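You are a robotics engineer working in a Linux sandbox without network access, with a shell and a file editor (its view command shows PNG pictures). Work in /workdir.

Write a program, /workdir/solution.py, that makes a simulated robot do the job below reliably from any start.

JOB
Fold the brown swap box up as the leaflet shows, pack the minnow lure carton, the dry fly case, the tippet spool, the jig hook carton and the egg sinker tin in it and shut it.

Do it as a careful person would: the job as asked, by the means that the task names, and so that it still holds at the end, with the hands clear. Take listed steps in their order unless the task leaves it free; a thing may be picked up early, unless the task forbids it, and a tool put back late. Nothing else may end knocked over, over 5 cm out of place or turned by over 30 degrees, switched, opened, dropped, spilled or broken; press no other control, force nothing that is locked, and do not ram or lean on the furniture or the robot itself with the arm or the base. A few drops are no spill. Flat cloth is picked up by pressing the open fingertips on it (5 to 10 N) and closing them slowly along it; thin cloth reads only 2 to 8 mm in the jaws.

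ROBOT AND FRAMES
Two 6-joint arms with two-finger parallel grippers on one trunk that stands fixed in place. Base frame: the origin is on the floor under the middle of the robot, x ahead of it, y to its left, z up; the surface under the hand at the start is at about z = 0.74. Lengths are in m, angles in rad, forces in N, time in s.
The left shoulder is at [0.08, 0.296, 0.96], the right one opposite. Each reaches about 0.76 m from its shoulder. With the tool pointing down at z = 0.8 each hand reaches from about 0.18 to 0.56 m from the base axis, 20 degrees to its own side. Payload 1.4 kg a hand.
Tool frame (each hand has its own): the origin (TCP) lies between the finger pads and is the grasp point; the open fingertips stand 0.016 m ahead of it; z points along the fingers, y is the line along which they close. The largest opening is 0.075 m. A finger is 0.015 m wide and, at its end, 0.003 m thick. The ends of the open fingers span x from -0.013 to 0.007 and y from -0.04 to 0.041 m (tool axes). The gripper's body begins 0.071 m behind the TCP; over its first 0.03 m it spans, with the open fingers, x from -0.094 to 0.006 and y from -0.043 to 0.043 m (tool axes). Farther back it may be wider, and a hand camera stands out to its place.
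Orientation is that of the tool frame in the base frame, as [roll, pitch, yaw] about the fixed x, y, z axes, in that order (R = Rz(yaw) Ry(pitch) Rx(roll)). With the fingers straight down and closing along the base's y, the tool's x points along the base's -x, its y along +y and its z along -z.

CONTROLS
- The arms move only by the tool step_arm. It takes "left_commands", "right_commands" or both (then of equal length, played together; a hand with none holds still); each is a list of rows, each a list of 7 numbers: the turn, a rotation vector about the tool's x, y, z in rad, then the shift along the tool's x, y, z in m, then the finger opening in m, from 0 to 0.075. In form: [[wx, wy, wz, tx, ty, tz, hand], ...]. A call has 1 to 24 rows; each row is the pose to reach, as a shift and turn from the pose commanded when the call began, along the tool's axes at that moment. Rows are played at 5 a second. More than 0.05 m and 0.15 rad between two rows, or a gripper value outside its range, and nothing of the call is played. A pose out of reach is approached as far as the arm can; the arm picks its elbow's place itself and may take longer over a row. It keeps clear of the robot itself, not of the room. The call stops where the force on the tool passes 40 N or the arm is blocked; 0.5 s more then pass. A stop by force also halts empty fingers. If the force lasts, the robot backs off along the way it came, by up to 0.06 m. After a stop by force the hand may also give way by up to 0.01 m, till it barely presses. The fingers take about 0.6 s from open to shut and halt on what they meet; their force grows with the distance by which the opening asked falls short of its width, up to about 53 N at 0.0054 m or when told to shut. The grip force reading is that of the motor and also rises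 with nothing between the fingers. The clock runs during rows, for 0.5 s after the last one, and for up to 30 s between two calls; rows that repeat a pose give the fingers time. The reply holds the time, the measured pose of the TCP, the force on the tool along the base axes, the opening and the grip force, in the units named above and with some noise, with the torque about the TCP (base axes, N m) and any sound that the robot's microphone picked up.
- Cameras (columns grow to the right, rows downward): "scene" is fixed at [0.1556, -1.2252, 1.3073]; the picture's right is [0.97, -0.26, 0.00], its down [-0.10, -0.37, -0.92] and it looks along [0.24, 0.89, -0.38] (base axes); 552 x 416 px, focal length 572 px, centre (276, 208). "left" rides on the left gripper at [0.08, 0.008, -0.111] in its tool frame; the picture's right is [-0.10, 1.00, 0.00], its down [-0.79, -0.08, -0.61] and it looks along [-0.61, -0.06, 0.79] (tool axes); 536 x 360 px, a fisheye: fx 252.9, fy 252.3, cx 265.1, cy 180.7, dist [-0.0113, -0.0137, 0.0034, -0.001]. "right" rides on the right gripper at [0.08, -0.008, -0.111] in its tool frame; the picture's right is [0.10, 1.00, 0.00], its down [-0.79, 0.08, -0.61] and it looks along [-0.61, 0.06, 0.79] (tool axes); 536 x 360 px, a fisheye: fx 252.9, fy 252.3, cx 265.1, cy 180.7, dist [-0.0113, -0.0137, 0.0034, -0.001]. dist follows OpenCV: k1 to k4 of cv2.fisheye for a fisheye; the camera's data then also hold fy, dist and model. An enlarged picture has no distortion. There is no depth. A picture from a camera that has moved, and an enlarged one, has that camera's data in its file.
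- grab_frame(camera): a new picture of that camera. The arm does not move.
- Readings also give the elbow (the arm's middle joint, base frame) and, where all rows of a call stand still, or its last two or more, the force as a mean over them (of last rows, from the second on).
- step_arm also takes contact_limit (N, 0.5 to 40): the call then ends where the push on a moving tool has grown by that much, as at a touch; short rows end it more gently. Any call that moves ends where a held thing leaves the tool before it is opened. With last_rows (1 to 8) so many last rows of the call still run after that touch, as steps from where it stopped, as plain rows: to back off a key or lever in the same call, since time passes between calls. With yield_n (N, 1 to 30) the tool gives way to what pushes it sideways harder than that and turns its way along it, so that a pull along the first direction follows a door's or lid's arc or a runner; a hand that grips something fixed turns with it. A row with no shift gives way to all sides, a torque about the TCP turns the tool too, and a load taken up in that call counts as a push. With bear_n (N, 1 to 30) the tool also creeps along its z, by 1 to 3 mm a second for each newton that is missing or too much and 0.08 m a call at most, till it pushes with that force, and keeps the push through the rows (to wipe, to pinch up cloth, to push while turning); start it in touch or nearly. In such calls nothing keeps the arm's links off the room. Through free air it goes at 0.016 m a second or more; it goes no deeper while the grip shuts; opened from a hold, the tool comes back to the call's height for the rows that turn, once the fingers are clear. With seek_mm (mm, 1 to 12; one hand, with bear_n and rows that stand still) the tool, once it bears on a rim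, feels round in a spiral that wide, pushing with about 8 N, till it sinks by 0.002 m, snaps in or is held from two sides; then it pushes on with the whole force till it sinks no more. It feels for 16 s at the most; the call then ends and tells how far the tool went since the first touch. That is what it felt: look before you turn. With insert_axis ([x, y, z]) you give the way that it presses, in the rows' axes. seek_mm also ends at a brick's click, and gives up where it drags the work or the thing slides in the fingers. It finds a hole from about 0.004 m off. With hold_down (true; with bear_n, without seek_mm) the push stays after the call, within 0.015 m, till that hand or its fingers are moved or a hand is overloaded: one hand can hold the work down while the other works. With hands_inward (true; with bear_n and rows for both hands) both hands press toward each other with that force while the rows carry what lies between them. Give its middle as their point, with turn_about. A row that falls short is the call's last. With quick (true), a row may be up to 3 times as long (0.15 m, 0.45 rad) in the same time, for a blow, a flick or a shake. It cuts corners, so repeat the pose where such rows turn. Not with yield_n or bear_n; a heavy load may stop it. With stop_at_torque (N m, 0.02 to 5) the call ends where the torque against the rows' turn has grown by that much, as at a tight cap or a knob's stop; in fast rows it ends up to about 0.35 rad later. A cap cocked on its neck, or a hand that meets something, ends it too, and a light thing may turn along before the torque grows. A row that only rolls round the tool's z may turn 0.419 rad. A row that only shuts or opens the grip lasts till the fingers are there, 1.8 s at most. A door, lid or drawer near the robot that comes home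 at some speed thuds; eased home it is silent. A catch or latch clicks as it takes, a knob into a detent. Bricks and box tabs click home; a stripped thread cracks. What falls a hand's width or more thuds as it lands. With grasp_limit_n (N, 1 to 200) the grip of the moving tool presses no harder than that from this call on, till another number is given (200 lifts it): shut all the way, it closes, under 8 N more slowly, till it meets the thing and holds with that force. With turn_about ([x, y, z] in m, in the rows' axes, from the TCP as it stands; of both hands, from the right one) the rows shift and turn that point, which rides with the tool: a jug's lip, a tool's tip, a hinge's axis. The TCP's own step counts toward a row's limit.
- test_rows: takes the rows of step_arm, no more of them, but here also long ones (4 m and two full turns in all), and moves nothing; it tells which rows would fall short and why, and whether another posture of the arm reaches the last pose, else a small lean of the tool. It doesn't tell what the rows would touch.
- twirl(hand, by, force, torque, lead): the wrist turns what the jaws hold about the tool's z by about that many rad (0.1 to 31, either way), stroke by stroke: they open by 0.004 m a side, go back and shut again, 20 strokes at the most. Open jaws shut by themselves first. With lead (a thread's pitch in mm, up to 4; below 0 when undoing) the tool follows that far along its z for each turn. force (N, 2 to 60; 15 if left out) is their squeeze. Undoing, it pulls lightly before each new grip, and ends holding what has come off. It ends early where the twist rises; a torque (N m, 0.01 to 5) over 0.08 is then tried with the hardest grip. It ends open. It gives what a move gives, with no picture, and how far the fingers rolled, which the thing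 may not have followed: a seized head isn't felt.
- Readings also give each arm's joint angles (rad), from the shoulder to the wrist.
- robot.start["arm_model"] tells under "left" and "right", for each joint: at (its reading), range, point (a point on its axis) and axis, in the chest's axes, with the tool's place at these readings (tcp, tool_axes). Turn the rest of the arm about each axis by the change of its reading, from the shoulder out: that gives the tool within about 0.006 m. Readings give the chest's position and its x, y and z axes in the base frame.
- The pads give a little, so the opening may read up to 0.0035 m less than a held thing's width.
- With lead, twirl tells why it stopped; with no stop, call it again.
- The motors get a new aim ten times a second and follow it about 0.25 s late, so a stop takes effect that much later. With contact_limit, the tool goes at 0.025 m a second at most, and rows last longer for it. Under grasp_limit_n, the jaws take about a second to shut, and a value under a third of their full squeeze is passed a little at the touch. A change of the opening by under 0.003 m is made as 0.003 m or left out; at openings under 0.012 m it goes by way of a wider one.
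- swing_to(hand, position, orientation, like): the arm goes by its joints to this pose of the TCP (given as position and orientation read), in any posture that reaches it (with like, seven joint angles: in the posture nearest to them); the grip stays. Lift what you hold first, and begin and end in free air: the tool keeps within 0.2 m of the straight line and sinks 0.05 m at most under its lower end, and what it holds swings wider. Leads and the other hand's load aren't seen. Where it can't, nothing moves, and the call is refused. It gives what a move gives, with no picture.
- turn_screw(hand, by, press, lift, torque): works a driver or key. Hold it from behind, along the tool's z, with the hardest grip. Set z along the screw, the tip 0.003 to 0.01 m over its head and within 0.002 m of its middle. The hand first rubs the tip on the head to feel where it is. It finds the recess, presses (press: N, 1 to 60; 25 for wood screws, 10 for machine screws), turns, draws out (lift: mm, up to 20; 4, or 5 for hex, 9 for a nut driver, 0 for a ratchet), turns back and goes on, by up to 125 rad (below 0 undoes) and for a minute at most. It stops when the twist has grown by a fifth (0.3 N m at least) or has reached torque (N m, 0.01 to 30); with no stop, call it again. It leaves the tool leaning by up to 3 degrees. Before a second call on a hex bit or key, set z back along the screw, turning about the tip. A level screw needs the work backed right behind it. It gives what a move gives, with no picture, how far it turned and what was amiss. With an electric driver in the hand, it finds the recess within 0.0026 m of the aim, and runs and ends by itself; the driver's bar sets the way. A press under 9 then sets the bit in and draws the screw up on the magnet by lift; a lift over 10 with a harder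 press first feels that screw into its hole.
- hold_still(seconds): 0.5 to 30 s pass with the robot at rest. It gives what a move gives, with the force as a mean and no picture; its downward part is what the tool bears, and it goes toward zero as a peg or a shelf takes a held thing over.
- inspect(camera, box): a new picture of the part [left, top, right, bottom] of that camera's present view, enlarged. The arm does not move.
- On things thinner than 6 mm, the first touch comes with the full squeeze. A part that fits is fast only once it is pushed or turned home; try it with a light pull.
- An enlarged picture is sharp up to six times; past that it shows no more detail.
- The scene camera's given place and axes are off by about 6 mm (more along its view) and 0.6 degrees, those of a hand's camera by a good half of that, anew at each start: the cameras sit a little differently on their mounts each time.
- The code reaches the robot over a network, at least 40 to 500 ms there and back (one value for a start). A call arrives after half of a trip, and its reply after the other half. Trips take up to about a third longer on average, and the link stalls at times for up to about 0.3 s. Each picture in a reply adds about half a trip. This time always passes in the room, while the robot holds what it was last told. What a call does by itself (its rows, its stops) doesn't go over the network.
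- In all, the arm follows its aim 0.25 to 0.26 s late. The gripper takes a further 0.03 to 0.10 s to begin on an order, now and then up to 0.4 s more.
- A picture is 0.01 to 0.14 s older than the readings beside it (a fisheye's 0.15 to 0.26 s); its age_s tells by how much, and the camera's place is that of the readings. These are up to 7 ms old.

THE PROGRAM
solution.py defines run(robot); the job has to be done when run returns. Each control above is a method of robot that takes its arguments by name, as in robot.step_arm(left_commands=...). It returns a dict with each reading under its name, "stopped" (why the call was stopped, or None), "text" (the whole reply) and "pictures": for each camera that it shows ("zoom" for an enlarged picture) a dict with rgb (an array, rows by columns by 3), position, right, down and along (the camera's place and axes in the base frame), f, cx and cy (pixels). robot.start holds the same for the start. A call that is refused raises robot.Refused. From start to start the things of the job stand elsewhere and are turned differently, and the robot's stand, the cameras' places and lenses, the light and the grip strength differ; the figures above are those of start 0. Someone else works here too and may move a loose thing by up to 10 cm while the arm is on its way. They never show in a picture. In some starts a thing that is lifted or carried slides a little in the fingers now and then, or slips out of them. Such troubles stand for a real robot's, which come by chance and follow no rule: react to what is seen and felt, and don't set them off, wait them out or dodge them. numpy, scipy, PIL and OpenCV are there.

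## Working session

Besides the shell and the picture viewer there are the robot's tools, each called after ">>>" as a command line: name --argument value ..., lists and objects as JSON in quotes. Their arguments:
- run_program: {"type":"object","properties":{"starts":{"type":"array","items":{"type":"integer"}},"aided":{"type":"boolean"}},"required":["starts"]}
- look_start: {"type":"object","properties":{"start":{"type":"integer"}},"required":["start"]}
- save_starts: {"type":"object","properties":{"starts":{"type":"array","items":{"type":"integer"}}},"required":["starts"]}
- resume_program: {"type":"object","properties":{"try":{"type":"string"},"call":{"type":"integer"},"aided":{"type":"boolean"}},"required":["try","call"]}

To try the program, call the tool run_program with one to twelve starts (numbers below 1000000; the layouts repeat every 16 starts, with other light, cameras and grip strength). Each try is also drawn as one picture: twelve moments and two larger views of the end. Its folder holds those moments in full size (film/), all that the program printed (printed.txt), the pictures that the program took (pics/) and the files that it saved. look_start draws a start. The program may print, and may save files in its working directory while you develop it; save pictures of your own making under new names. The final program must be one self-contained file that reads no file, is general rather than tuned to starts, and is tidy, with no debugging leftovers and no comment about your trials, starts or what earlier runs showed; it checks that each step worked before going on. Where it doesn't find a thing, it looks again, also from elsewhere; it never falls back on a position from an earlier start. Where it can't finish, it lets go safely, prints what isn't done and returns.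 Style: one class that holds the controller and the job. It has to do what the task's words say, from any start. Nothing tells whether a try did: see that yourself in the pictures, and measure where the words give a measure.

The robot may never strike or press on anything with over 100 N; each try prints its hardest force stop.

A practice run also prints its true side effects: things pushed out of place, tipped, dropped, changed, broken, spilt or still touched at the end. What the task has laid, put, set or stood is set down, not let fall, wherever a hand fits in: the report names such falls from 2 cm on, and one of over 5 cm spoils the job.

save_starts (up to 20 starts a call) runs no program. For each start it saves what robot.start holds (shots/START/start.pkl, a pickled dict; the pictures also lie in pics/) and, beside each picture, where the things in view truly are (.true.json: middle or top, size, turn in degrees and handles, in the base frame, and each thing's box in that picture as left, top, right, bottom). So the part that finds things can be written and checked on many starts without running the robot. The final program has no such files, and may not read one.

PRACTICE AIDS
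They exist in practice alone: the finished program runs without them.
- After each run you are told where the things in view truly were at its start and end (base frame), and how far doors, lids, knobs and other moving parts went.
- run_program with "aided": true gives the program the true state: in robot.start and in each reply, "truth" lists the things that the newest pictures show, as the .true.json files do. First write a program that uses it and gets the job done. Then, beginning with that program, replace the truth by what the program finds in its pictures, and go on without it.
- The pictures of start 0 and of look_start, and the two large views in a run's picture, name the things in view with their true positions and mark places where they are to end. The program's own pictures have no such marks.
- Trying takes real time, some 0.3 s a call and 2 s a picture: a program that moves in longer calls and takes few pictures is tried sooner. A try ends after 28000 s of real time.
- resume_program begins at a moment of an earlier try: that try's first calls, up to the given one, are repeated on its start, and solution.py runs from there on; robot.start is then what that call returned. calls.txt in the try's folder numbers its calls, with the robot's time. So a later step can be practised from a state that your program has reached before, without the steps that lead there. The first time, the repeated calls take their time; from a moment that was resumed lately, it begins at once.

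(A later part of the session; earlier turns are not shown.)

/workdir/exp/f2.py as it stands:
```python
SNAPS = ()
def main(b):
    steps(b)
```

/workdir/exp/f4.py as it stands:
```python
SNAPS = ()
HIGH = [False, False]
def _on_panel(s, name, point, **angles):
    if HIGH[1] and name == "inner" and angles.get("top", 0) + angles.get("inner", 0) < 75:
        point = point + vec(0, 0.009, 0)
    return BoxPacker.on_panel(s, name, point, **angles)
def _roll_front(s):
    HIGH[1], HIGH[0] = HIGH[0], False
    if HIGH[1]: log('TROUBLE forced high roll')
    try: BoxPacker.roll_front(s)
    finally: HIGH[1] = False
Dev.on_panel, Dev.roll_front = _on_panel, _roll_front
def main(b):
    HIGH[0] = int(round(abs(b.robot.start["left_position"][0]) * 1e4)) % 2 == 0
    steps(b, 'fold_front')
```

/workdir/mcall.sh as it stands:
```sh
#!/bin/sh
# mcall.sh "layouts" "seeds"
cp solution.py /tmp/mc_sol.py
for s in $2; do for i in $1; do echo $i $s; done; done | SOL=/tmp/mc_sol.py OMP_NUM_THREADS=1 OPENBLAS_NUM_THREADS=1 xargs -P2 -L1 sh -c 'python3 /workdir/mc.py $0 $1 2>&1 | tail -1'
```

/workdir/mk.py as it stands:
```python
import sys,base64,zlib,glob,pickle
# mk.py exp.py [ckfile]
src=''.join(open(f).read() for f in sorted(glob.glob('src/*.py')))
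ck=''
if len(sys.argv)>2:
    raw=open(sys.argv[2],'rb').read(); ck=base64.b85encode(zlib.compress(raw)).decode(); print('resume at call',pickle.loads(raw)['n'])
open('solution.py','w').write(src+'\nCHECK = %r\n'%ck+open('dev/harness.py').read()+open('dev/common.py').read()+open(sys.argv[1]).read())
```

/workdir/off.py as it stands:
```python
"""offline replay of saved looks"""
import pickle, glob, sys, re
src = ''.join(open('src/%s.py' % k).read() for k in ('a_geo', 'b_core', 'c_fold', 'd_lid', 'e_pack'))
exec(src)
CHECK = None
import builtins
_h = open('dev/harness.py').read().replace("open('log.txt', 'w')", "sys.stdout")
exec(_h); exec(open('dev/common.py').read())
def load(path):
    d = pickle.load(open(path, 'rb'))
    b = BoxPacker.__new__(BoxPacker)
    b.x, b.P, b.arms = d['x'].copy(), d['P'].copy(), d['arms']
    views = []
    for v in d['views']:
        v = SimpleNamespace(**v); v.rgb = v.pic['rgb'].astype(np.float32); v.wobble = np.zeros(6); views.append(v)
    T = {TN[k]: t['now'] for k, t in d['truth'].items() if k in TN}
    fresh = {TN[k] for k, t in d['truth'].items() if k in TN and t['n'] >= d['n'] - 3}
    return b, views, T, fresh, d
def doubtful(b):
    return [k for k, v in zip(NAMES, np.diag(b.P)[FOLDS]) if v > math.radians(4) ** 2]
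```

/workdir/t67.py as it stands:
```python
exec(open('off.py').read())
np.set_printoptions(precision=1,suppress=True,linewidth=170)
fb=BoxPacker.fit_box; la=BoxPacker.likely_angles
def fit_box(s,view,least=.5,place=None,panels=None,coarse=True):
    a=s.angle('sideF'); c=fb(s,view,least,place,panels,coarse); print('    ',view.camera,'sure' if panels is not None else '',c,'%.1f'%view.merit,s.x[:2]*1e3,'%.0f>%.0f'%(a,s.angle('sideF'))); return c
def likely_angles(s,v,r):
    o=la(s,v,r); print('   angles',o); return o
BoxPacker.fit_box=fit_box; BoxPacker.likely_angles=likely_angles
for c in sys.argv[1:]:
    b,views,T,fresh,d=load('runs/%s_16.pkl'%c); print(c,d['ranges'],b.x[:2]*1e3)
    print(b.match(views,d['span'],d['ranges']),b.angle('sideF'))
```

```bash
cd /workdir && sed -i "s/print(b.match(views,d\['span'\],d\['ranges'\])/print(b.match(views,d['span'],dict(sideF=(0,85,92)))/" t67.py && python3 t67.py 077_start149/m_0204 068_start149/m_0209 057_start21/m_0191 057_start21/m_0249 068_start149/m_0282 057_start21/m_0308 | grep -v "^     "; sed -i 's/0, 0.009, 0/0, 0.010, 0/' exp/f4.py; python3 mk.py exp/f2.py && timeout 400 sh mcall.sh "5 14" "1"; python3 mk.py exp/f4.py
```

```text
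077_start149/m_0204 {'sideF': (15, 85, 92)} [ 410.6 -153.2]
   angles [array([6.9]), array([89.4]), array([22.9])]
(np.float64(1.0), np.float64(23.204130655256975)) 12.070891855160264
068_start149/m_0209 {'sideF': (15, 85, 92)} [ 408.1 -152.3]
   angles [array([6.9]), array([89.4]), array([20.6])]
(np.float64(1.0), np.float64(22.498299373551504)) 11.14341430311608
057_start21/m_0191 {'sideF': (15, 85, 92)} [ 409.3 -152.7]
   angles [array([2.3]), array([22.9]), array([27.5])]
(np.float64(0.9806094182825484), np.float64(6.666666666666657)) 20.567416511400726
057_start21/m_0249 {'sideF': (15, 85, 92)} [ 394.8 -146.6]
   angles [array([0.]), array([13.8]), array([4.6])]
(np.float64(0.9918256130790191), np.float64(55.31080844944428)) 6.4536981861141935
068_start149/m_0282 {'sideF': (15, 85, 92)} [ 401.1 -144.7]
   angles [array([84.8]), array([6.9]), array([71.])]
(np.float64(0.9829545454545454), np.float64(74.4419057249175)) 83.43428956633673
057_start21/m_0308 {'sideF': (15, 85, 92)} [ 400.1 -147.6]
   angles [array([84.8]), array([22.9]), array([2.3])]
(np.float64(0.96), np.float64(63.49119510391658)) 82.73144708233299
14 1 OK  525  | 
5 1 OK  467  | 
```

>>> run_program --starts '[149,21,53,160004,320005,145,147,153,160002,26]'

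```text
start 149: the program ran to its end; ended at 669 s after 389 calls; force stops 0; side effects: none; picture: runs/078_start149/film.png
truly, at the start (base frame, m): brown swap box middle [0.5, -0.14, 0.741], turned -180.0 degrees; minnow lure carton middle [0.618, 0.172, 0.76], turned -89.0 degrees; brown swap box inside top [0.5, -0.142, 0.743], turned -180.0 degrees; dry fly case middle [0.532, 0.21, 0.757], turned -89.0 degrees; tippet spool middle [0.403, 0.249, 0.757], turned -157.0 degrees; jig hook carton middle [0.534, 0.118, 0.757], turned -89.0 degrees; egg sinker tin middle [0.433, 0.094, 0.758], turned 47.0 degrees; brown swap box right side middle [0.377, -0.14, 0.741], turned to 0.0 degrees (shut 90.0, open 0.0); brown swap box right front ear middle [0.377, -0.035, 0.741], turned to -0.0 degrees (shut 90.0, open 0.0); brown swap box right back ear middle [0.377, -0.243, 0.741], turned to 0.0 degrees (shut 90.0, open 0.0); brown swap box front wall middle [0.5, -0.037, 0.741], turned to -0.0 degrees (shut 90.0, open 0.0); brown swap box wall top middle [0.5, -0.012, 0.741], turned to -0.0 degrees (shut 90.0, open 0.0); brown swap box back wall middle [0.5, -0.244, 0.741], turned to -0.0 degrees (shut 90.0, open 0.0); brown swap box inner wall middle [0.5, 0.012, 0.741], turned to 0.0 degrees (shut 90.0, open 0.0); brown swap box right lid wing middle [0.387, -0.344, 0.741], turned to 0.0 degrees (shut 90.0, open 0.0); swap goods board middle [0.513, 0.17, 0.744], turned -89.0 degrees
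truly, at the end (base frame, m): brown swap box middle [0.421, -0.137, 0.742], turned -179.0 degrees; minnow lure carton middle [0.618, 0.172, 0.76], turned -89.0 degrees; brown swap box inside top [0.421, -0.138, 0.743], turned -179.0 degrees; dry fly case middle [0.532, 0.21, 0.757], turned -89.0 degrees; tippet spool middle [0.403, 0.249, 0.757], turned -157.0 degrees; jig hook carton middle [0.534, 0.118, 0.757], turned -89.0 degrees; egg sinker tin middle [0.433, 0.094, 0.758], turned 47.0 degrees; brown swap box wall top middle [0.42, -0.058, 0.785], turned to 82.6 degrees (shut 90.0, open 0.0); brown swap box inner wall middle [0.42, -0.062, 0.764], turned to 96.4 degrees (shut 90.0, open 0.0); brown swap box front wall middle [0.42, -0.055, 0.763], turned to 89.4 degrees (shut 90.0, open 0.0); brown swap box right side middle [0.319, -0.138, 0.763], turned to 90.0 degrees (shut 90.0, open 0.0); brown swap box left side middle [0.523, -0.136, 0.763], turned to 88.7 degrees (shut 90.0, open 0.0); brown swap box right back ear middle [0.344, -0.214, 0.763], turned to 92.8 degrees (shut 90.0, open 0.0); brown swap box left back ear middle [0.499, -0.213, 0.763], turned to 94.1 degrees (shut 90.0, open 0.0); brown swap box back wall middle [0.422, -0.24, 0.742], turned to -0.0 degrees (shut 90.0, open 0.0); brown swap box lid flap middle [0.424, -0.432, 0.741], turned to 0.0 degrees (shut 90.0, open 0.0)
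truly, parts that move: brown swap box right side turns from 90 (shut) to 0 (open) degrees: 0 at the start, 0 to 137.8 on the way, 90 at the end; brown swap box right front ear turns from 90 (shut) to 0 (open) degrees: -0 at the start, -7.1 to 158.2 on the way, 89.6 at the end; brown swap box right back ear turns from 90 (shut) to 0 (open) degrees: 0 at the start, -7.1 to 155.1 on the way, 92.8 at the end; brown swap box front wall turns from 90 (shut) to 0 (open) degrees: -0 at the start, -0.6 to 91 on the way, 89.4 at the end; brown swap box wall top turns from 90 (shut) to 0 (open) degrees: -0 at the start, -0 to 97.5 on the way, 82.6 at the end; brown swap box back wall turns from 90 (shut) to 0 (open) degrees: -0 at the start, -0 to 1.4 on the way, -0 at the end; brown swap box inner wall turns from 90 (shut) to 0 (open) degrees: 0 at the start, 0 to 106.8 on the way, 96.4 at the end; brown swap box right lid wing turns from 90 (shut) to 0 (open) degrees: 0 at the start, 0 to 0.2 on the way, 0.2 at the end

start 21: the program ran to its end; ended at 798 s after 418 calls; force stops 0; side effects: none; picture: runs/078_start21/film.png
truly, at the start (base frame, m): brown swap box middle [0.5, -0.14, 0.741], turned -180.0 degrees; minnow lure carton middle [0.618, 0.172, 0.76], turned -89.0 degrees; brown swap box inside top [0.5, -0.142, 0.743], turned -180.0 degrees; dry fly case middle [0.532, 0.21, 0.757], turned -89.0 degrees; tippet spool middle [0.403, 0.249, 0.757], turned -157.0 degrees; jig hook carton middle [0.534, 0.118, 0.757], turned -89.0 degrees; egg sinker tin middle [0.433, 0.094, 0.758], turned 47.0 degrees; brown swap box right side middle [0.377, -0.14, 0.741], turned to 0.0 degrees (shut 90.0, open 0.0); brown swap box right front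 ear middle [0.377, -0.035, 0.741], turned to -0.0 degrees (shut 90.0, open 0.0); brown swap box right back ear middle [0.377, -0.243, 0.741], turned to 0.0 degrees (shut 90.0, open 0.0); brown swap box front wall middle [0.5, -0.037, 0.741], turned to -0.0 degrees (shut 90.0, open 0.0); brown swap box back wall middle [0.5, -0.244, 0.741], turned to -0.0 degrees (shut 90.0, open 0.0); brown swap box wall top middle [0.5, -0.012, 0.741], turned to -0.0 degrees (shut 90.0, open 0.0); brown swap box right lid wing middle [0.387, -0.344, 0.741], turned to 0.0 degrees (shut 90.0, open 0.0); brown swap box inner wall middle [0.5, 0.012, 0.741], turned to 0.0 degrees (shut 90.0, open 0.0); swap goods board middle [0.513, 0.17, 0.744], turned -89.0 degrees
truly, at the end (base frame, m): brown swap box middle [0.426, -0.195, 0.742], turned 160.0 degrees; minnow lure carton middle [0.618, 0.172, 0.76], turned -89.0 degrees; brown swap box inside top [0.425, -0.196, 0.743], turned 160.0 degrees; dry fly case middle [0.532, 0.21, 0.757], turned -89.0 degrees; tippet spool middle [0.403, 0.249, 0.757], turned -157.0 degrees; jig hook carton middle [0.534, 0.118, 0.757], turned -89.0 degrees; egg sinker tin middle [0.433, 0.094, 0.758], turned 47.0 degrees; brown swap box wall top middle [0.453, -0.121, 0.785], turned to 79.9 degrees (shut 90.0, open 0.0); brown swap box inner wall middle [0.452, -0.125, 0.765], turned to 99.0 degrees (shut 90.0, open 0.0); brown swap box front wall middle [0.454, -0.118, 0.763], turned to 89.4 degrees (shut 90.0, open 0.0); brown swap box right front ear middle [0.383, -0.096, 0.763], turned to 89.6 degrees (shut 90.0, open 0.0); brown swap box right side middle [0.33, -0.16, 0.763], turned to 90.2 degrees (shut 90.0, open 0.0); brown swap box left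 side middle [0.521, -0.23, 0.763], turned to 88.7 degrees (shut 90.0, open 0.0); brown swap box right back ear middle [0.327, -0.241, 0.763], turned to 91.9 degrees (shut 90.0, open 0.0); brown swap box left back ear middle [0.472, -0.294, 0.763], turned to 92.7 degrees (shut 90.0, open 0.0); brown swap box back wall middle [0.39, -0.292, 0.742], turned to -0.0 degrees (shut 90.0, open 0.0)
truly, parts that move: brown swap box right side turns from 90 (shut) to 0 (open) degrees: 0 at the start, 0 to 139.7 on the way, 90.2 at the end; brown swap box right front ear turns from 90 (shut) to 0 (open) degrees: -0 at the start, -11.1 to 155.2 on the way, 89.6 at the end; brown swap box right back ear turns from 90 (shut) to 0 (open) degrees: 0 at the start, -11.1 to 153.8 on the way, 91.9 at the end; brown swap box front wall turns from 90 (shut) to 0 (open) degrees: -0 at the start, -0.7 to 91.3 on the way, 89.4 at the end; brown swap box back wall turns from 90 (shut) to 0 (open) degrees: -0 at the start, -0.1 to 1.5 on the way, -0 at the end; brown swap box wall top turns from 90 (shut) to 0 (open) degrees: -0 at the start, -0 to 97.4 on the way, 79.9 at the end; brown swap box right lid wing turns from 90 (shut) to 0 (open) degrees: 0 at the start, 0 to 0.6 on the way, 0.6 at the end; brown swap box inner wall turns from 90 (shut) to 0 (open) degrees: 0 at the start, 0 to 107.9 on the way, 99 at the end

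start 53: the program ran to its end; ended at 707 s after 401 calls; force stops 0; side effects: none; picture: runs/078_start53/film.png
truly, at the start (base frame, m): brown swap box middle [0.5, -0.14, 0.741], turned -180.0 degrees; minnow lure carton middle [0.618, 0.172, 0.76], turned -89.0 degrees; brown swap box inside top [0.5, -0.142, 0.743], turned -180.0 degrees; dry fly case middle [0.532, 0.21, 0.757], turned -89.0 degrees; tippet spool middle [0.403, 0.249, 0.757], turned -157.0 degrees; jig hook carton middle [0.534, 0.118, 0.757], turned -89.0 degrees; egg sinker tin middle [0.433, 0.094, 0.758], turned 47.0 degrees; brown swap box right side middle [0.377, -0.14, 0.741], turned to 0.0 degrees (shut 90.0, open 0.0); brown swap box right front ear middle [0.377, -0.035, 0.741], turned to -0.0 degrees (shut 90.0, open 0.0); brown swap box right back ear middle [0.377, -0.243, 0.741], turned to 0.0 degrees (shut 90.0, open 0.0); brown swap box front wall middle [0.5, -0.037, 0.741], turned to -0.0 degrees (shut 90.0, open 0.0); brown swap box wall top middle [0.5, -0.012, 0.741], turned to -0.0 degrees (shut 90.0, open 0.0); brown swap box back wall middle [0.5, -0.244, 0.741], turned to -0.0 degrees (shut 90.0, open 0.0); brown swap box inner wall middle [0.5, 0.012, 0.741], turned to 0.0 degrees (shut 90.0, open 0.0); brown swap box right lid wing middle [0.387, -0.344, 0.741], turned to 0.0 degrees (shut 90.0, open 0.0); brown swap box lid middle [0.5, -0.342, 0.741], turned to 0.0 degrees (shut 90.0, open 0.0)
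truly, at the end (base frame, m): brown swap box middle [0.425, -0.139, 0.742], turned -180.0 degrees; minnow lure carton middle [0.618, 0.172, 0.76], turned -89.0 degrees; brown swap box inside top [0.425, -0.141, 0.743], turned -180.0 degrees; dry fly case middle [0.532, 0.21, 0.757], turned -89.0 degrees; tippet spool middle [0.403, 0.249, 0.757], turned -157.0 degrees; jig hook carton middle [0.534, 0.118, 0.757], turned -89.0 degrees; egg sinker tin middle [0.433, 0.094, 0.758], turned 47.0 degrees; brown swap box wall top middle [0.425, -0.061, 0.785], turned to 82.2 degrees (shut 90.0, open 0.0); brown swap box inner wall middle [0.425, -0.065, 0.764], turned to 96.8 degrees (shut 90.0, open 0.0); brown swap box front wall middle [0.425, -0.057, 0.763], turned to 89.4 degrees (shut 90.0, open 0.0); brown swap box right front ear middle [0.35, -0.061, 0.763], turned to 89.6 degrees (shut 90.0, open 0.0); brown swap box left front ear middle [0.5, -0.06, 0.764], turned to 89.5 degrees (shut 90.0, open 0.0); brown swap box right side middle [0.324, -0.14, 0.763], turned to 90.4 degrees (shut 90.0, open 0.0); brown swap box left side middle [0.527, -0.139, 0.763], turned to 88.7 degrees (shut 90.0, open 0.0); brown swap box right back ear middle [0.348, -0.217, 0.763], turned to 92.8 degrees (shut 90.0, open 0.0); brown swap box left back ear middle [0.503, -0.216, 0.763], turned to 92.8 degrees (shut 90.0, open 0.0)
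truly, parts that move: brown swap box right side turns from 90 (shut) to 0 (open) degrees: 0 at the start, 0 to 138.7 on the way, 90.4 at the end; brown swap box right front ear turns from 90 (shut) to 0 (open) degrees: -0 at the start, -9.1 to 156 on the way, 89.6 at the end; brown swap box right back ear turns from 90 (shut) to 0 (open) degrees: 0 at the start, -9 to 155.2 on the way, 92.8 at the end; brown swap box front wall turns from 90 (shut) to 0 (open) degrees: -0 at the start, -0.7 to 91 on the way, 89.4 at the end; brown swap box wall top turns from 90 (shut) to 0 (open) degrees: -0 at the start, -0 to 97.8 on the way, 82.2 at the end; brown swap box back wall turns from 90 (shut) to 0 (open) degrees: -0 at the start, -0 to 1.7 on the way, 0 at the end; brown swap box inner wall turns from 90 (shut) to 0 (open) degrees: 0 at the start, 0 to 106.7 on the way, 96.8 at the end; brown swap box right lid wing turns from 90 (shut) to 0 (open) degrees: 0 at the start, 0 to 0.5 on the way, 0.5 at the end

start 160004: the program ran to its end; ended at 698 s after 381 calls; force stops 0; side effects: none; picture: runs/078_start160004/film.png
truly, at the start (base frame, m): brown swap box middle [0.4, -0.14, 0.741], turned -180.0 degrees; minnow lure carton middle [0.5, 0.17, 0.76], turned -94.0 degrees; brown swap box inside top [0.4, -0.142, 0.743], turned -180.0 degrees; dry fly case middle [0.418, 0.216, 0.757], turned -94.0 degrees; tippet spool middle [0.35, 0.228, 0.757], turned -174.0 degrees; jig hook carton middle [0.411, 0.124, 0.757], turned -94.0 degrees; egg sinker tin middle [0.244, 0.084, 0.755], turned -80.0 degrees; brown swap box right front ear middle [0.277, -0.035, 0.741], turned to -0.0 degrees (shut 90.0, open 0.0); brown swap box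 right side middle [0.277, -0.14, 0.741], turned to 0.0 degrees (shut 90.0, open 0.0); swap goods board middle [0.395, 0.177, 0.744], turned -94.0 degrees; brown swap box front wall middle [0.4, -0.037, 0.741], turned to -0.0 degrees (shut 90.0, open 0.0); brown swap box wall top middle [0.4, -0.012, 0.741], turned to -0.0 degrees (shut 90.0, open 0.0); brown swap box inner wall middle [0.4, 0.012, 0.741], turned to 0.0 degrees (shut 90.0, open 0.0); brown swap box right back ear middle [0.277, -0.243, 0.741], turned to 0.0 degrees (shut 90.0, open 0.0); brown swap box back wall middle [0.4, -0.244, 0.741], turned to -0.0 degrees (shut 90.0, open 0.0); brown swap box left front ear middle [0.523, -0.035, 0.741], turned to -0.0 degrees (shut 90.0, open 0.0)
truly, at the end (base frame, m): brown swap box middle [0.405, -0.144, 0.742], turned 178.0 degrees; minnow lure carton middle [0.5, 0.17, 0.76], turned -94.0 degrees; brown swap box inside top [0.405, -0.146, 0.743], turned 178.0 degrees; dry fly case middle [0.418, 0.216, 0.757], turned -94.0 degrees; tippet spool middle [0.35, 0.228, 0.757], turned -174.0 degrees; jig hook carton middle [0.411, 0.124, 0.757], turned -94.0 degrees; egg sinker tin middle [0.244, 0.084, 0.755], turned -80.0 degrees; brown swap box wall top middle [0.407, -0.066, 0.785], turned to 82.0 degrees (shut 90.0, open 0.0); brown swap box inner wall middle [0.407, -0.07, 0.764], turned to 97.0 degrees (shut 90.0, open 0.0); brown swap box front wall middle [0.407, -0.062, 0.763], turned to 89.4 degrees (shut 90.0, open 0.0); brown swap box left front ear middle [0.482, -0.068, 0.764], turned to 89.5 degrees (shut 90.0, open 0.0); brown swap box right side middle [0.304, -0.141, 0.763], turned to 89.9 degrees (shut 90.0, open 0.0); brown swap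 box left side middle [0.507, -0.147, 0.763], turned to 88.8 degrees (shut 90.0, open 0.0); brown swap box right back ear middle [0.326, -0.22, 0.763], turned to 91.9 degrees (shut 90.0, open 0.0); brown swap box left back ear middle [0.481, -0.225, 0.763], turned to 88.7 degrees (shut 90.0, open 0.0); brown swap box back wall middle [0.402, -0.248, 0.742], turned to -0.0 degrees (shut 90.0, open 0.0)
truly, parts that move: brown swap box right front ear turns from 90 (shut) to 0 (open) degrees: -0 at the start, -11.7 to 155.2 on the way, 89.5 at the end; brown swap box right side turns from 90 (shut) to 0 (open) degrees: 0 at the start, 0 to 139.9 on the way, 89.9 at the end; brown swap box front wall turns from 90 (shut) to 0 (open) degrees: -0 at the start, -0.7 to 91.1 on the way, 89.4 at the end; brown swap box wall top turns from 90 (shut) to 0 (open) degrees: -0 at the start, -0 to 97.3 on the way, 82 at the end; brown swap box inner wall turns from 90 (shut) to 0 (open) degrees: 0 at the start, 0 to 106.7 on the way, 97 at the end; brown swap box right back ear turns from 90 (shut) to 0 (open) degrees: 0 at the start, -11.7 to 153.7 on the way, 91.9 at the end; brown swap box back wall turns from 90 (shut) to 0 (open) degrees: -0 at the start, -0 to 1.5 on the way, -0 at the end; brown swap box left front ear turns from 90 (shut) to 0 (open) degrees: -0 at the start, -20.7 to 155.8 on the way, 89.5 at the end

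start 320005: the program ran to its end; ended at 1164 s after 643 calls; force stops 0; side effects: none; picture: runs/078_start320005/film.png
truly, at the start (base frame, m): brown swap box middle [0.5, -0.14, 0.741], turned -180.0 degrees; minnow lure carton middle [0.618, 0.172, 0.76], turned -89.0 degrees; brown swap box inside top [0.5, -0.142, 0.743], turned -180.0 degrees; dry fly case middle [0.532, 0.21, 0.757], turned -89.0 degrees; tippet spool middle [0.403, 0.249, 0.757], turned -157.0 degrees; jig hook carton middle [0.534, 0.118, 0.757], turned -89.0 degrees; egg sinker tin middle [0.433, 0.094, 0.758], turned 47.0 degrees; brown swap box right side middle [0.377, -0.14, 0.741], turned to 0.0 degrees (shut 90.0, open 0.0); brown swap box right front ear middle [0.377, -0.035, 0.741], turned to -0.0 degrees (shut 90.0, open 0.0); brown swap box right back ear middle [0.377, -0.243, 0.741], turned to 0.0 degrees (shut 90.0, open 0.0); brown swap box front wall middle [0.5, -0.037, 0.741], turned to -0.0 degrees (shut 90.0, open 0.0); brown swap box back wall middle [0.5, -0.244, 0.741], turned to -0.0 degrees (shut 90.0, open 0.0); brown swap box right lid wing middle [0.387, -0.344, 0.741], turned to 0.0 degrees (shut 90.0, open 0.0); brown swap box wall top middle [0.5, -0.012, 0.741], turned to -0.0 degrees (shut 90.0, open 0.0); brown swap box inner wall middle [0.5, 0.012, 0.741], turned to 0.0 degrees (shut 90.0, open 0.0); brown swap box lid middle [0.5, -0.342, 0.741], turned to 0.0 degrees (shut 90.0, open 0.0)
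truly, at the end (base frame, m): brown swap box middle [0.404, -0.181, 0.742], turned 151.0 degrees; minnow lure carton middle [0.618, 0.172, 0.76], turned -89.0 degrees; brown swap box inside top [0.403, -0.182, 0.743], turned 151.0 degrees; dry fly case middle [0.532, 0.21, 0.757], turned -89.0 degrees; tippet spool middle [0.403, 0.249, 0.757], turned -157.0 degrees; jig hook carton middle [0.534, 0.118, 0.757], turned -89.0 degrees; egg sinker tin middle [0.486, 0.111, 0.758], turned 51.0 degrees; brown swap box lid flap middle [0.262, -0.44, 0.741], turned to 0.0 degrees (shut 90.0, open 0.0); brown swap box lid middle [0.307, -0.357, 0.742], turned to -0.0 degrees (shut 90.0, open 0.0); brown swap box left lid wing middle [0.406, -0.414, 0.742], turned to 0.0 degrees (shut 90.0, open 0.0); brown swap box left back ear middle [0.437, -0.286, 0.765], turned to 94.6 degrees (shut 90.0, open 0.0); brown swap box back wall middle [0.354, -0.271, 0.742], turned to 0.0 degrees (shut 90.0, open 0.0); brown swap box right lid wing middle [0.206, -0.306, 0.742], turned to 0.4 degrees (shut 90.0, open 0.0); brown swap box right back ear middle [0.296, -0.21, 0.766], turned to 91.8 degrees (shut 90.0, open 0.0); brown swap box left side middle [0.495, -0.23, 0.763], turned to 84.6 degrees (shut 90.0, open 0.0); brown swap box right side middle [0.312, -0.131, 0.763], turned to 82.0 degrees (shut 90.0, open 0.0)
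truly, parts that move: brown swap box right side turns from 90 (shut) to 0 (open) degrees: 0 at the start, 0 to 137.2 on the way, 82 at the end; brown swap box right front ear turns from 90 (shut) to 0 (open) degrees: -0 at the start, -5.9 to 156 on the way, 93.2 at the end; brown swap box right back ear turns from 90 (shut) to 0 (open) degrees: 0 at the start, -5.9 to 153.7 on the way, 91.8 at the end; brown swap box front wall turns from 90 (shut) to 0 (open) degrees: -0 at the start, -0.5 to 90.9 on the way, 17 at the end; brown swap box back wall turns from 90 (shut) to 0 (open) degrees: -0 at the start, -0 to 1.6 on the way, 0 at the end; brown swap box right lid wing turns from 90 (shut) to 0 (open) degrees: 0 at the start, 0 to 0.4 on the way, 0.4 at the end; brown swap box wall top turns from 90 (shut) to 0 (open) degrees: -0 at the start, -1.6 to 11.1 on the way, 0.1 at the end; brown swap box inner wall turns from 90 (shut) to 0 (open) degrees: 0 at the start, -1.6 to 9.4 on the way, -0.1 at the end

start 145: the program ran to its end; ended at 975 s after 503 calls; force stops 0; side effects: none; picture: runs/078_start145/film.png
truly, at the start (base frame, m): brown swap box middle [0.5, -0.24, 0.741], turned -180.0 degrees; minnow lure carton middle [0.605, 0.08, 0.76], turned -90.0 degrees; brown swap box inside top [0.5, -0.242, 0.743], turned -180.0 degrees; dry fly case middle [0.52, 0.12, 0.757], turned -90.0 degrees; tippet spool middle [0.373, 0.18, 0.756], turned 121.0 degrees; jig hook carton middle [0.52, 0.028, 0.757], turned -90.0 degrees; egg sinker tin middle [0.409, 0.077, 0.758], turned -174.0 degrees; brown swap box right front ear middle [0.377, -0.135, 0.741], turned to -0.0 degrees (shut 90.0, open 0.0); brown swap box right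 side middle [0.377, -0.24, 0.741], turned to 0.0 degrees (shut 90.0, open 0.0); brown swap box wall top middle [0.5, -0.112, 0.741], turned to -0.0 degrees (shut 90.0, open 0.0); brown swap box inner wall middle [0.5, -0.088, 0.741], turned to 0.0 degrees (shut 90.0, open 0.0); brown swap box front wall middle [0.5, -0.137, 0.741], turned to -0.0 degrees (shut 90.0, open 0.0); brown swap box right back ear middle [0.377, -0.343, 0.741], turned to 0.0 degrees (shut 90.0, open 0.0); swap goods board middle [0.5, 0.08, 0.744], turned -90.0 degrees; brown swap box back wall middle [0.5, -0.344, 0.741], turned to -0.0 degrees (shut 90.0, open 0.0)
truly, at the end (base frame, m): brown swap box middle [0.438, -0.241, 0.742], turned 161.0 degrees; minnow lure carton middle [0.605, 0.08, 0.76], turned -90.0 degrees; brown swap box inside top [0.438, -0.243, 0.743], turned 161.0 degrees; dry fly case middle [0.52, 0.12, 0.757], turned -90.0 degrees; tippet spool middle [0.373, 0.18, 0.756], turned 121.0 degrees; jig hook carton middle [0.52, 0.028, 0.757], turned -90.0 degrees; egg sinker tin middle [0.409, 0.077, 0.758], turned -174.0 degrees; brown swap box wall top middle [0.464, -0.167, 0.785], turned to 79.2 degrees (shut 90.0, open 0.0); brown swap box inner wall middle [0.463, -0.17, 0.765], turned to 99.7 degrees (shut 90.0, open 0.0); brown swap box front wall middle [0.465, -0.164, 0.763], turned to 89.4 degrees (shut 90.0, open 0.0); brown swap box right front ear middle [0.393, -0.142, 0.763], turned to 89.6 degrees (shut 90.0, open 0.0); brown swap box left front ear middle [0.535, -0.191, 0.764], turned to 89.5 degrees (shut 90.0, open 0.0); brown swap box right side middle [0.342, -0.208, 0.763], turned to 89.8 degrees (shut 90.0, open 0.0); brown swap box left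 side middle [0.535, -0.274, 0.763], turned to 88.7 degrees (shut 90.0, open 0.0); brown swap box right back ear middle [0.34, -0.288, 0.763], turned to 93.0 degrees (shut 90.0, open 0.0); brown swap box left back ear middle [0.485, -0.342, 0.763], turned to 86.2 degrees (shut 90.0, open 0.0)
truly, parts that move: brown swap box right front ear turns from 90 (shut) to 0 (open) degrees: -0 at the start, -8.6 to 153.8 on the way, 89.6 at the end; brown swap box right side turns from 90 (shut) to 0 (open) degrees: 0 at the start, 0 to 138.5 on the way, 89.8 at the end; brown swap box wall top turns from 90 (shut) to 0 (open) degrees: -0 at the start, -0.2 to 97.7 on the way, 79.2 at the end; brown swap box inner wall turns from 90 (shut) to 0 (open) degrees: 0 at the start, 0 to 108.1 on the way, 99.7 at the end; brown swap box front wall turns from 90 (shut) to 0 (open) degrees: -0 at the start, -1.7 to 90.8 on the way, 89.4 at the end; brown swap box right back ear turns from 90 (shut) to 0 (open) degrees: 0 at the start, -8.6 to 155.8 on the way, 93 at the end; brown swap box back wall turns from 90 (shut) to 0 (open) degrees: -0 at the start, -0.2 to 1.9 on the way, 0 at the end; brown swap box left side turns from 90 (shut) to 0 (open) degrees: 0 at the start, 0 to 144.4 on the way, 88.7 at the end

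start 147: the program ran to its end; ended at 803 s after 404 calls; force stops 0; side effects: none; picture: runs/078_start147/film.png
truly, at the start (base frame, m): brown swap box middle [0.45, -0.19, 0.741], turned -180.0 degrees; minnow lure carton middle [0.561, 0.119, 0.76], turned -93.0 degrees; brown swap box inside top [0.45, -0.192, 0.743], turned -180.0 degrees; dry fly case middle [0.478, 0.162, 0.757], turned -93.0 degrees; tippet spool middle [0.322, 0.183, 0.757], turned 52.0 degrees; jig hook carton middle [0.473, 0.071, 0.757], turned -93.0 degrees; egg sinker tin middle [0.357, 0.037, 0.758], turned 130.0 degrees; brown swap box right side middle [0.327, -0.19, 0.741], turned to 0.0 degrees (shut 90.0, open 0.0); brown swap box right front ear middle [0.327, -0.085, 0.741], turned to -0.0 degrees (shut 90.0, open 0.0); brown swap box right back ear middle [0.327, -0.293, 0.741], turned to 0.0 degrees (shut 90.0, open 0.0); brown swap box front wall middle [0.45, -0.087, 0.741], turned to -0.0 degrees (shut 90.0, open 0.0); brown swap box back wall middle [0.45, -0.294, 0.741], turned to -0.0 degrees (shut 90.0, open 0.0); brown swap box wall top middle [0.45, -0.062, 0.741], turned to -0.0 degrees (shut 90.0, open 0.0); brown swap box inner wall middle [0.45, -0.038, 0.741], turned to 0.0 degrees (shut 90.0, open 0.0); brown swap box right lid wing middle [0.337, -0.394, 0.741], turned to 0.0 degrees (shut 90.0, open 0.0); brown swap box left side middle [0.573, -0.19, 0.741], turned to 0.0 degrees (shut 90.0, open 0.0)
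truly, at the end (base frame, m): brown swap box middle [0.42, -0.198, 0.742], turned 179.0 degrees; minnow lure carton middle [0.561, 0.119, 0.76], turned -93.0 degrees; brown swap box inside top [0.42, -0.199, 0.743], turned 179.0 degrees; dry fly case middle [0.478, 0.162, 0.757], turned -93.0 degrees; tippet spool middle [0.322, 0.183, 0.757], turned 52.0 degrees; jig hook carton middle [0.473, 0.071, 0.757], turned -93.0 degrees; egg sinker tin middle [0.357, 0.037, 0.758], turned 130.0 degrees; brown swap box wall top middle [0.421, -0.119, 0.785], turned to 79.8 degrees (shut 90.0, open 0.0); brown swap box inner wall middle [0.421, -0.123, 0.765], turned to 99.1 degrees (shut 90.0, open 0.0); brown swap box front wall middle [0.421, -0.116, 0.763], turned to 89.4 degrees (shut 90.0, open 0.0); brown swap box left front ear middle [0.496, -0.12, 0.764], turned to 89.5 degrees (shut 90.0, open 0.0); brown swap box right side middle [0.318, -0.196, 0.763], turned to 89.7 degrees (shut 90.0, open 0.0); brown swap box left side middle [0.522, -0.199, 0.763], turned to 88.7 degrees (shut 90.0, open 0.0); brown swap box right back ear middle [0.342, -0.274, 0.763], turned to 91.1 degrees (shut 90.0, open 0.0); brown swap box left back ear middle [0.496, -0.277, 0.763], turned to 90.0 degrees (shut 90.0, open 0.0); brown swap box back wall middle [0.418, -0.301, 0.742], turned to -0.0 degrees (shut 90.0, open 0.0)
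truly, parts that move: brown swap box right side turns from 90 (shut) to 0 (open) degrees: 0 at the start, 0 to 141.2 on the way, 89.7 at the end; brown swap box right front ear turns from 90 (shut) to 0 (open) degrees: -0 at the start, -14.4 to 157.8 on the way, 89.6 at the end; brown swap box right back ear turns from 90 (shut) to 0 (open) degrees: 0 at the start, -14.4 to 152.5 on the way, 91.1 at the end; brown swap box front wall turns from 90 (shut) to 0 (open) degrees: -0 at the start, -1.3 to 91.2 on the way, 89.4 at the end; brown swap box back wall turns from 90 (shut) to 0 (open) degrees: -0 at the start, -0 to 1.8 on the way, -0 at the end; brown swap box wall top turns from 90 (shut) to 0 (open) degrees: -0 at the start, -1 to 96.6 on the way, 79.8 at the end; brown swap box inner wall turns from 90 (shut) to 0 (open) degrees: 0 at the start, -0.6 to 107.5 on the way, 99.1 at the end; brown swap box right lid wing turns from 90 (shut) to 0 (open) degrees: 0 at the start, 0 to 0.6 on the way, 0.6 at the end

start 153: the program ran to its end; ended at 1046 s after 469 calls; force stops 0; side effects: none; picture: runs/078_start153/film.png
truly, at the start (base frame, m): brown swap box middle [0.35, -0.24, 0.741], turned -180.0 degrees; minnow lure carton middle [0.462, 0.062, 0.76], turned -98.0 degrees; brown swap box inside top [0.35, -0.242, 0.743], turned -180.0 degrees; dry fly case middle [0.383, 0.114, 0.757], turned -98.0 degrees; tippet spool middle [0.227, 0.169, 0.756], turned 90.0 degrees; jig hook carton middle [0.371, 0.023, 0.757], turned -98.0 degrees; egg sinker tin middle [0.216, 0.003, 0.758], turned 136.0 degrees; swap goods board middle [0.358, 0.077, 0.744], turned -98.0 degrees; brown swap box front wall middle [0.35, -0.137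, 0.741], turned to -0.0 degrees (shut 90.0, open 0.0); brown swap box wall top middle [0.35, -0.112, 0.741], turned to -0.0 degrees (shut 90.0, open 0.0); brown swap box inner wall middle [0.35, -0.088, 0.741], turned to 0.0 degrees (shut 90.0, open 0.0); brown swap box left front ear middle [0.473, -0.135, 0.741], turned to -0.0 degrees (shut 90.0, open 0.0); brown swap box right front ear middle [0.227, -0.135, 0.741], turned to -0.0 degrees (shut 90.0, open 0.0); brown swap box left side middle [0.473, -0.24, 0.741], turned to 0.0 degrees (shut 90.0, open 0.0); brown swap box right side middle [0.227, -0.24, 0.741], turned to 0.0 degrees (shut 90.0, open 0.0); brown swap box back wall middle [0.35, -0.344, 0.741], turned to -0.0 degrees (shut 90.0, open 0.0)
truly, at the end (base frame, m): brown swap box middle [0.387, -0.178, 0.742], turned 180.0 degrees; minnow lure carton middle [0.462, 0.062, 0.76], turned -98.0 degrees; brown swap box inside top [0.387, -0.18, 0.743], turned 180.0 degrees; dry fly case middle [0.383, 0.114, 0.757], turned -98.0 degrees; tippet spool middle [0.227, 0.169, 0.756], turned 90.0 degrees; jig hook carton middle [0.371, 0.023, 0.757], turned -98.0 degrees; egg sinker tin middle [0.216, 0.003, 0.758], turned 136.0 degrees; brown swap box wall top middle [0.387, -0.1, 0.785], turned to 79.6 degrees (shut 90.0, open 0.0); brown swap box inner wall middle [0.387, -0.104, 0.765], turned to 99.2 degrees (shut 90.0, open 0.0); brown swap box front wall middle [0.387, -0.097, 0.763], turned to 89.4 degrees (shut 90.0, open 0.0); brown swap box left front ear middle [0.462, -0.1, 0.764], turned to 89.5 degrees (shut 90.0, open 0.0); brown swap box right side middle [0.286, -0.178, 0.763], turned to 89.6 degrees (shut 90.0, open 0.0); brown swap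 box left side middle [0.489, -0.178, 0.763], turned to 88.7 degrees (shut 90.0, open 0.0); brown swap box right back ear middle [0.31, -0.255, 0.763], turned to 92.5 degrees (shut 90.0, open 0.0); swap goods board middle [0.358, 0.077, 0.744], turned -98.0 degrees; brown swap box left back ear middle [0.465, -0.257, 0.763], turned to 89.9 degrees (shut 90.0, open 0.0)
truly, parts that move: brown swap box front wall turns from 90 (shut) to 0 (open) degrees: -0 at the start, -1.2 to 91.4 on the way, 89.4 at the end; brown swap box wall top turns from 90 (shut) to 0 (open) degrees: -0 at the start, -0.1 to 96.8 on the way, 79.6 at the end; brown swap box inner wall turns from 90 (shut) to 0 (open) degrees: 0 at the start, 0 to 107.3 on the way, 99.2 at the end; brown swap box left front ear turns from 90 (shut) to 0 (open) degrees: -0 at the start, -27.3 to 156.1 on the way, 89.5 at the end; brown swap box right front ear turns from 90 (shut) to 0 (open) degrees: -0 at the start, -13.5 to 158.5 on the way, 89.5 at the end; brown swap box left side turns from 90 (shut) to 0 (open) degrees: 0 at the start, 0 to 145.7 on the way, 88.7 at the end; brown swap box right side turns from 90 (shut) to 0 (open) degrees: 0 at the start, 0 to 140.8 on the way, 89.6 at the end; brown swap box back wall turns from 90 (shut) to 0 (open) degrees: -0 at the start, -0 to 1.4 on the way, -0 at the end

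start 160002: the program ran to its end; ended at 830 s after 474 calls; force stops 0; side effects: none; picture: runs/078_start160002/film.png
truly, at the start (base frame, m): brown swap box middle [0.35, -0.09, 0.741], turned -180.0 degrees; minnow lure carton middle [0.469, 0.232, 0.76], turned -86.0 degrees; brown swap box inside top [0.35, -0.092, 0.743], turned -180.0 degrees; dry fly case middle [0.382, 0.267, 0.757], turned -86.0 degrees; tippet spool middle [0.298, 0.292, 0.757], turned 106.0 degrees; jig hook carton middle [0.388, 0.175, 0.757], turned -86.0 degrees; egg sinker tin middle [0.462, 0.125, 0.755], turned -76.0 degrees; swap goods board middle [0.364, 0.225, 0.744], turned -86.0 degrees; brown swap box right front ear middle [0.227, 0.015, 0.741], turned to -0.0 degrees (shut 90.0, open 0.0); brown swap box right side middle [0.227, -0.09, 0.741], turned to 0.0 degrees (shut 90.0, open 0.0); brown swap box front wall middle [0.35, 0.013, 0.741], turned to -0.0 degrees (shut 90.0, open 0.0); brown swap box wall top middle [0.35, 0.038, 0.741], turned to -0.0 degrees (shut 90.0, open 0.0); brown swap box inner wall middle [0.35, 0.062, 0.741], turned to 0.0 degrees (shut 90.0, open 0.0); brown swap box right back ear middle [0.227, -0.193, 0.741], turned to 0.0 degrees (shut 90.0, open 0.0); brown swap box back wall middle [0.35, -0.194, 0.741], turned to -0.0 degrees (shut 90.0, open 0.0); brown swap box left front ear middle [0.473, 0.015, 0.741], turned to -0.0 degrees (shut 90.0, open 0.0)
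truly, at the end (base frame, m): brown swap box middle [0.405, -0.095, 0.742], turned 177.0 degrees; minnow lure carton middle [0.469, 0.232, 0.76], turned -86.0 degrees; brown swap box inside top [0.405, -0.097, 0.743], turned 177.0 degrees; dry fly case middle [0.382, 0.267, 0.757], turned -86.0 degrees; tippet spool middle [0.298, 0.292, 0.757], turned 106.0 degrees; jig hook carton middle [0.388, 0.175, 0.757], turned -86.0 degrees; egg sinker tin middle [0.406, 0.066, 0.75], turned -52.0 degrees; brown swap box wall top middle [0.409, -0.017, 0.785], turned to 82.2 degrees (shut 90.0, open 0.0); brown swap box inner wall middle [0.409, -0.021, 0.764], turned to 96.8 degrees (shut 90.0, open 0.0); brown swap box front wall middle [0.409, -0.014, 0.763], turned to 89.4 degrees (shut 90.0, open 0.0); brown swap box left front ear middle [0.483, -0.021, 0.764], turned to 89.5 degrees (shut 90.0, open 0.0); brown swap box right side middle [0.304, -0.09, 0.763], turned to 91.1 degrees (shut 90.0, open 0.0); brown swap box left side middle [0.507, -0.1, 0.763], turned to 88.7 degrees (shut 90.0, open 0.0); brown swap box right back ear middle [0.324, -0.17, 0.762], turned to 90.1 degrees (shut 90.0, open 0.0); brown swap box left back ear middle [0.478, -0.178, 0.763], turned to 87.5 degrees (shut 90.0, open 0.0); brown swap box back wall middle [0.4, -0.198, 0.742], turned to -0.0 degrees (shut 90.0, open 0.0)
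truly, parts that move: brown swap box right front ear turns from 90 (shut) to 0 (open) degrees: -0 at the start, -11.3 to 159 on the way, 89.6 at the end; brown swap box right side turns from 90 (shut) to 0 (open) degrees: 0 at the start, 0 to 139.8 on the way, 91.1 at the end; brown swap box front wall turns from 90 (shut) to 0 (open) degrees: -0 at the start, -0.5 to 91.3 on the way, 89.4 at the end; brown swap box wall top turns from 90 (shut) to 0 (open) degrees: -0 at the start, -0 to 97.3 on the way, 82.2 at the end; brown swap box inner wall turns from 90 (shut) to 0 (open) degrees: 0 at the start, 0 to 108.9 on the way, 96.8 at the end; brown swap box right back ear turns from 90 (shut) to 0 (open) degrees: 0 at the start, -11.3 to 151 on the way, 90.1 at the end; brown swap box back wall turns from 90 (shut) to 0 (open) degrees: -0 at the start, -0 to 1.4 on the way, -0 at the end; brown swap box left front ear turns from 90 (shut) to 0 (open) degrees: -0 at the start, -22.6 to 148.3 on the way, 89.5 at the end

start 26: the program ran to its end; ended at 1136 s after 560 calls; force stops 0; side effects: none; picture: runs/078_start26/film.png
truly, at the start (base frame, m): brown swap box middle [0.35, -0.19, 0.741], turned -180.0 degrees; minnow lure carton middle [0.455, 0.13, 0.76], turned -90.0 degrees; brown swap box inside top [0.35, -0.192, 0.743], turned -180.0 degrees; dry fly case middle [0.37, 0.17, 0.757], turned -90.0 degrees; tippet spool middle [0.452, 0.041, 0.757], turned 84.0 degrees; jig hook carton middle [0.37, 0.078, 0.757], turned -90.0 degrees; egg sinker tin middle [0.266, 0.142, 0.758], turned 81.0 degrees; brown swap box front wall middle [0.35, -0.087, 0.741], turned to -0.0 degrees (shut 90.0, open 0.0); brown swap box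 wall top middle [0.35, -0.062, 0.741], turned to -0.0 degrees (shut 90.0, open 0.0); brown swap box inner wall middle [0.35, -0.038, 0.741], turned to 0.0 degrees (shut 90.0, open 0.0); brown swap box right front ear middle [0.227, -0.085, 0.741], turned to -0.0 degrees (shut 90.0, open 0.0); brown swap box right side middle [0.227, -0.19, 0.741], turned to 0.0 degrees (shut 90.0, open 0.0); brown swap box left front ear middle [0.473, -0.085, 0.741], turned to -0.0 degrees (shut 90.0, open 0.0); brown swap box back wall middle [0.35, -0.294, 0.741], turned to -0.0 degrees (shut 90.0, open 0.0); brown swap box left side middle [0.473, -0.19, 0.741], turned to 0.0 degrees (shut 90.0, open 0.0); brown swap box right back ear middle [0.227, -0.293, 0.741], turned to 0.0 degrees (shut 90.0, open 0.0)
truly, at the end (base frame, m): brown swap box middle [0.399, -0.19, 0.742], turned -179.0 degrees; minnow lure carton middle [0.455, 0.13, 0.76], turned -90.0 degrees; brown swap box inside top [0.399, -0.191, 0.743], turned -179.0 degrees; dry fly case middle [0.37, 0.17, 0.757], turned -90.0 degrees; tippet spool middle [0.452, 0.041, 0.757], turned 84.0 degrees; jig hook carton middle [0.37, 0.078, 0.757], turned -90.0 degrees; egg sinker tin middle [0.266, 0.142, 0.758], turned 81.0 degrees; brown swap box wall top middle [0.399, -0.111, 0.785], turned to 80.5 degrees (shut 90.0, open 0.0); brown swap box inner wall middle [0.399, -0.115, 0.765], turned to 98.5 degrees (shut 90.0, open 0.0); brown swap box front wall middle [0.399, -0.108, 0.763], turned to 89.4 degrees (shut 90.0, open 0.0); brown swap box right side middle [0.298, -0.191, 0.763], turned to 90.4 degrees (shut 90.0, open 0.0); brown swap box left side middle [0.501, -0.189, 0.763], turned to 88.8 degrees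 (shut 90.0, open 0.0); brown swap box right back ear middle [0.323, -0.268, 0.763], turned to 91.6 degrees (shut 90.0, open 0.0); brown swap box left back ear middle [0.478, -0.267, 0.763], turned to 90.2 degrees (shut 90.0, open 0.0); brown swap box back wall middle [0.4, -0.293, 0.742], turned to -0.0 degrees (shut 90.0, open 0.0); brown swap box right lid wing middle [0.288, -0.395, 0.742], turned to 0.4 degrees (shut 90.0, open 0.0)
truly, parts that move: brown swap box front wall turns from 90 (shut) to 0 (open) degrees: -0 at the start, -0.8 to 91.2 on the way, 89.4 at the end; brown swap box wall top turns from 90 (shut) to 0 (open) degrees: -0 at the start, -0 to 97.8 on the way, 80.5 at the end; brown swap box inner wall turns from 90 (shut) to 0 (open) degrees: 0 at the start, 0 to 108 on the way, 98.5 at the end; brown swap box right front ear turns from 90 (shut) to 0 (open) degrees: -0 at the start, -19.3 to 151.8 on the way, 89.6 at the end; brown swap box right side turns from 90 (shut) to 0 (open) degrees: 0 at the start, 0 to 142.7 on the way, 90.4 at the end; brown swap box left front ear turns from 90 (shut) to 0 (open) degrees: -0 at the start, -17.1 to 145.7 on the way, 89.5 at the end; brown swap box back wall turns from 90 (shut) to 0 (open) degrees: -0 at the start, -0 to 1.4 on the way, -0 at the end; brown swap box left side turns from 90 (shut) to 0 (open) degrees: 0 at the start, 0 to 142.1 on the way, 88.8 at the end
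```

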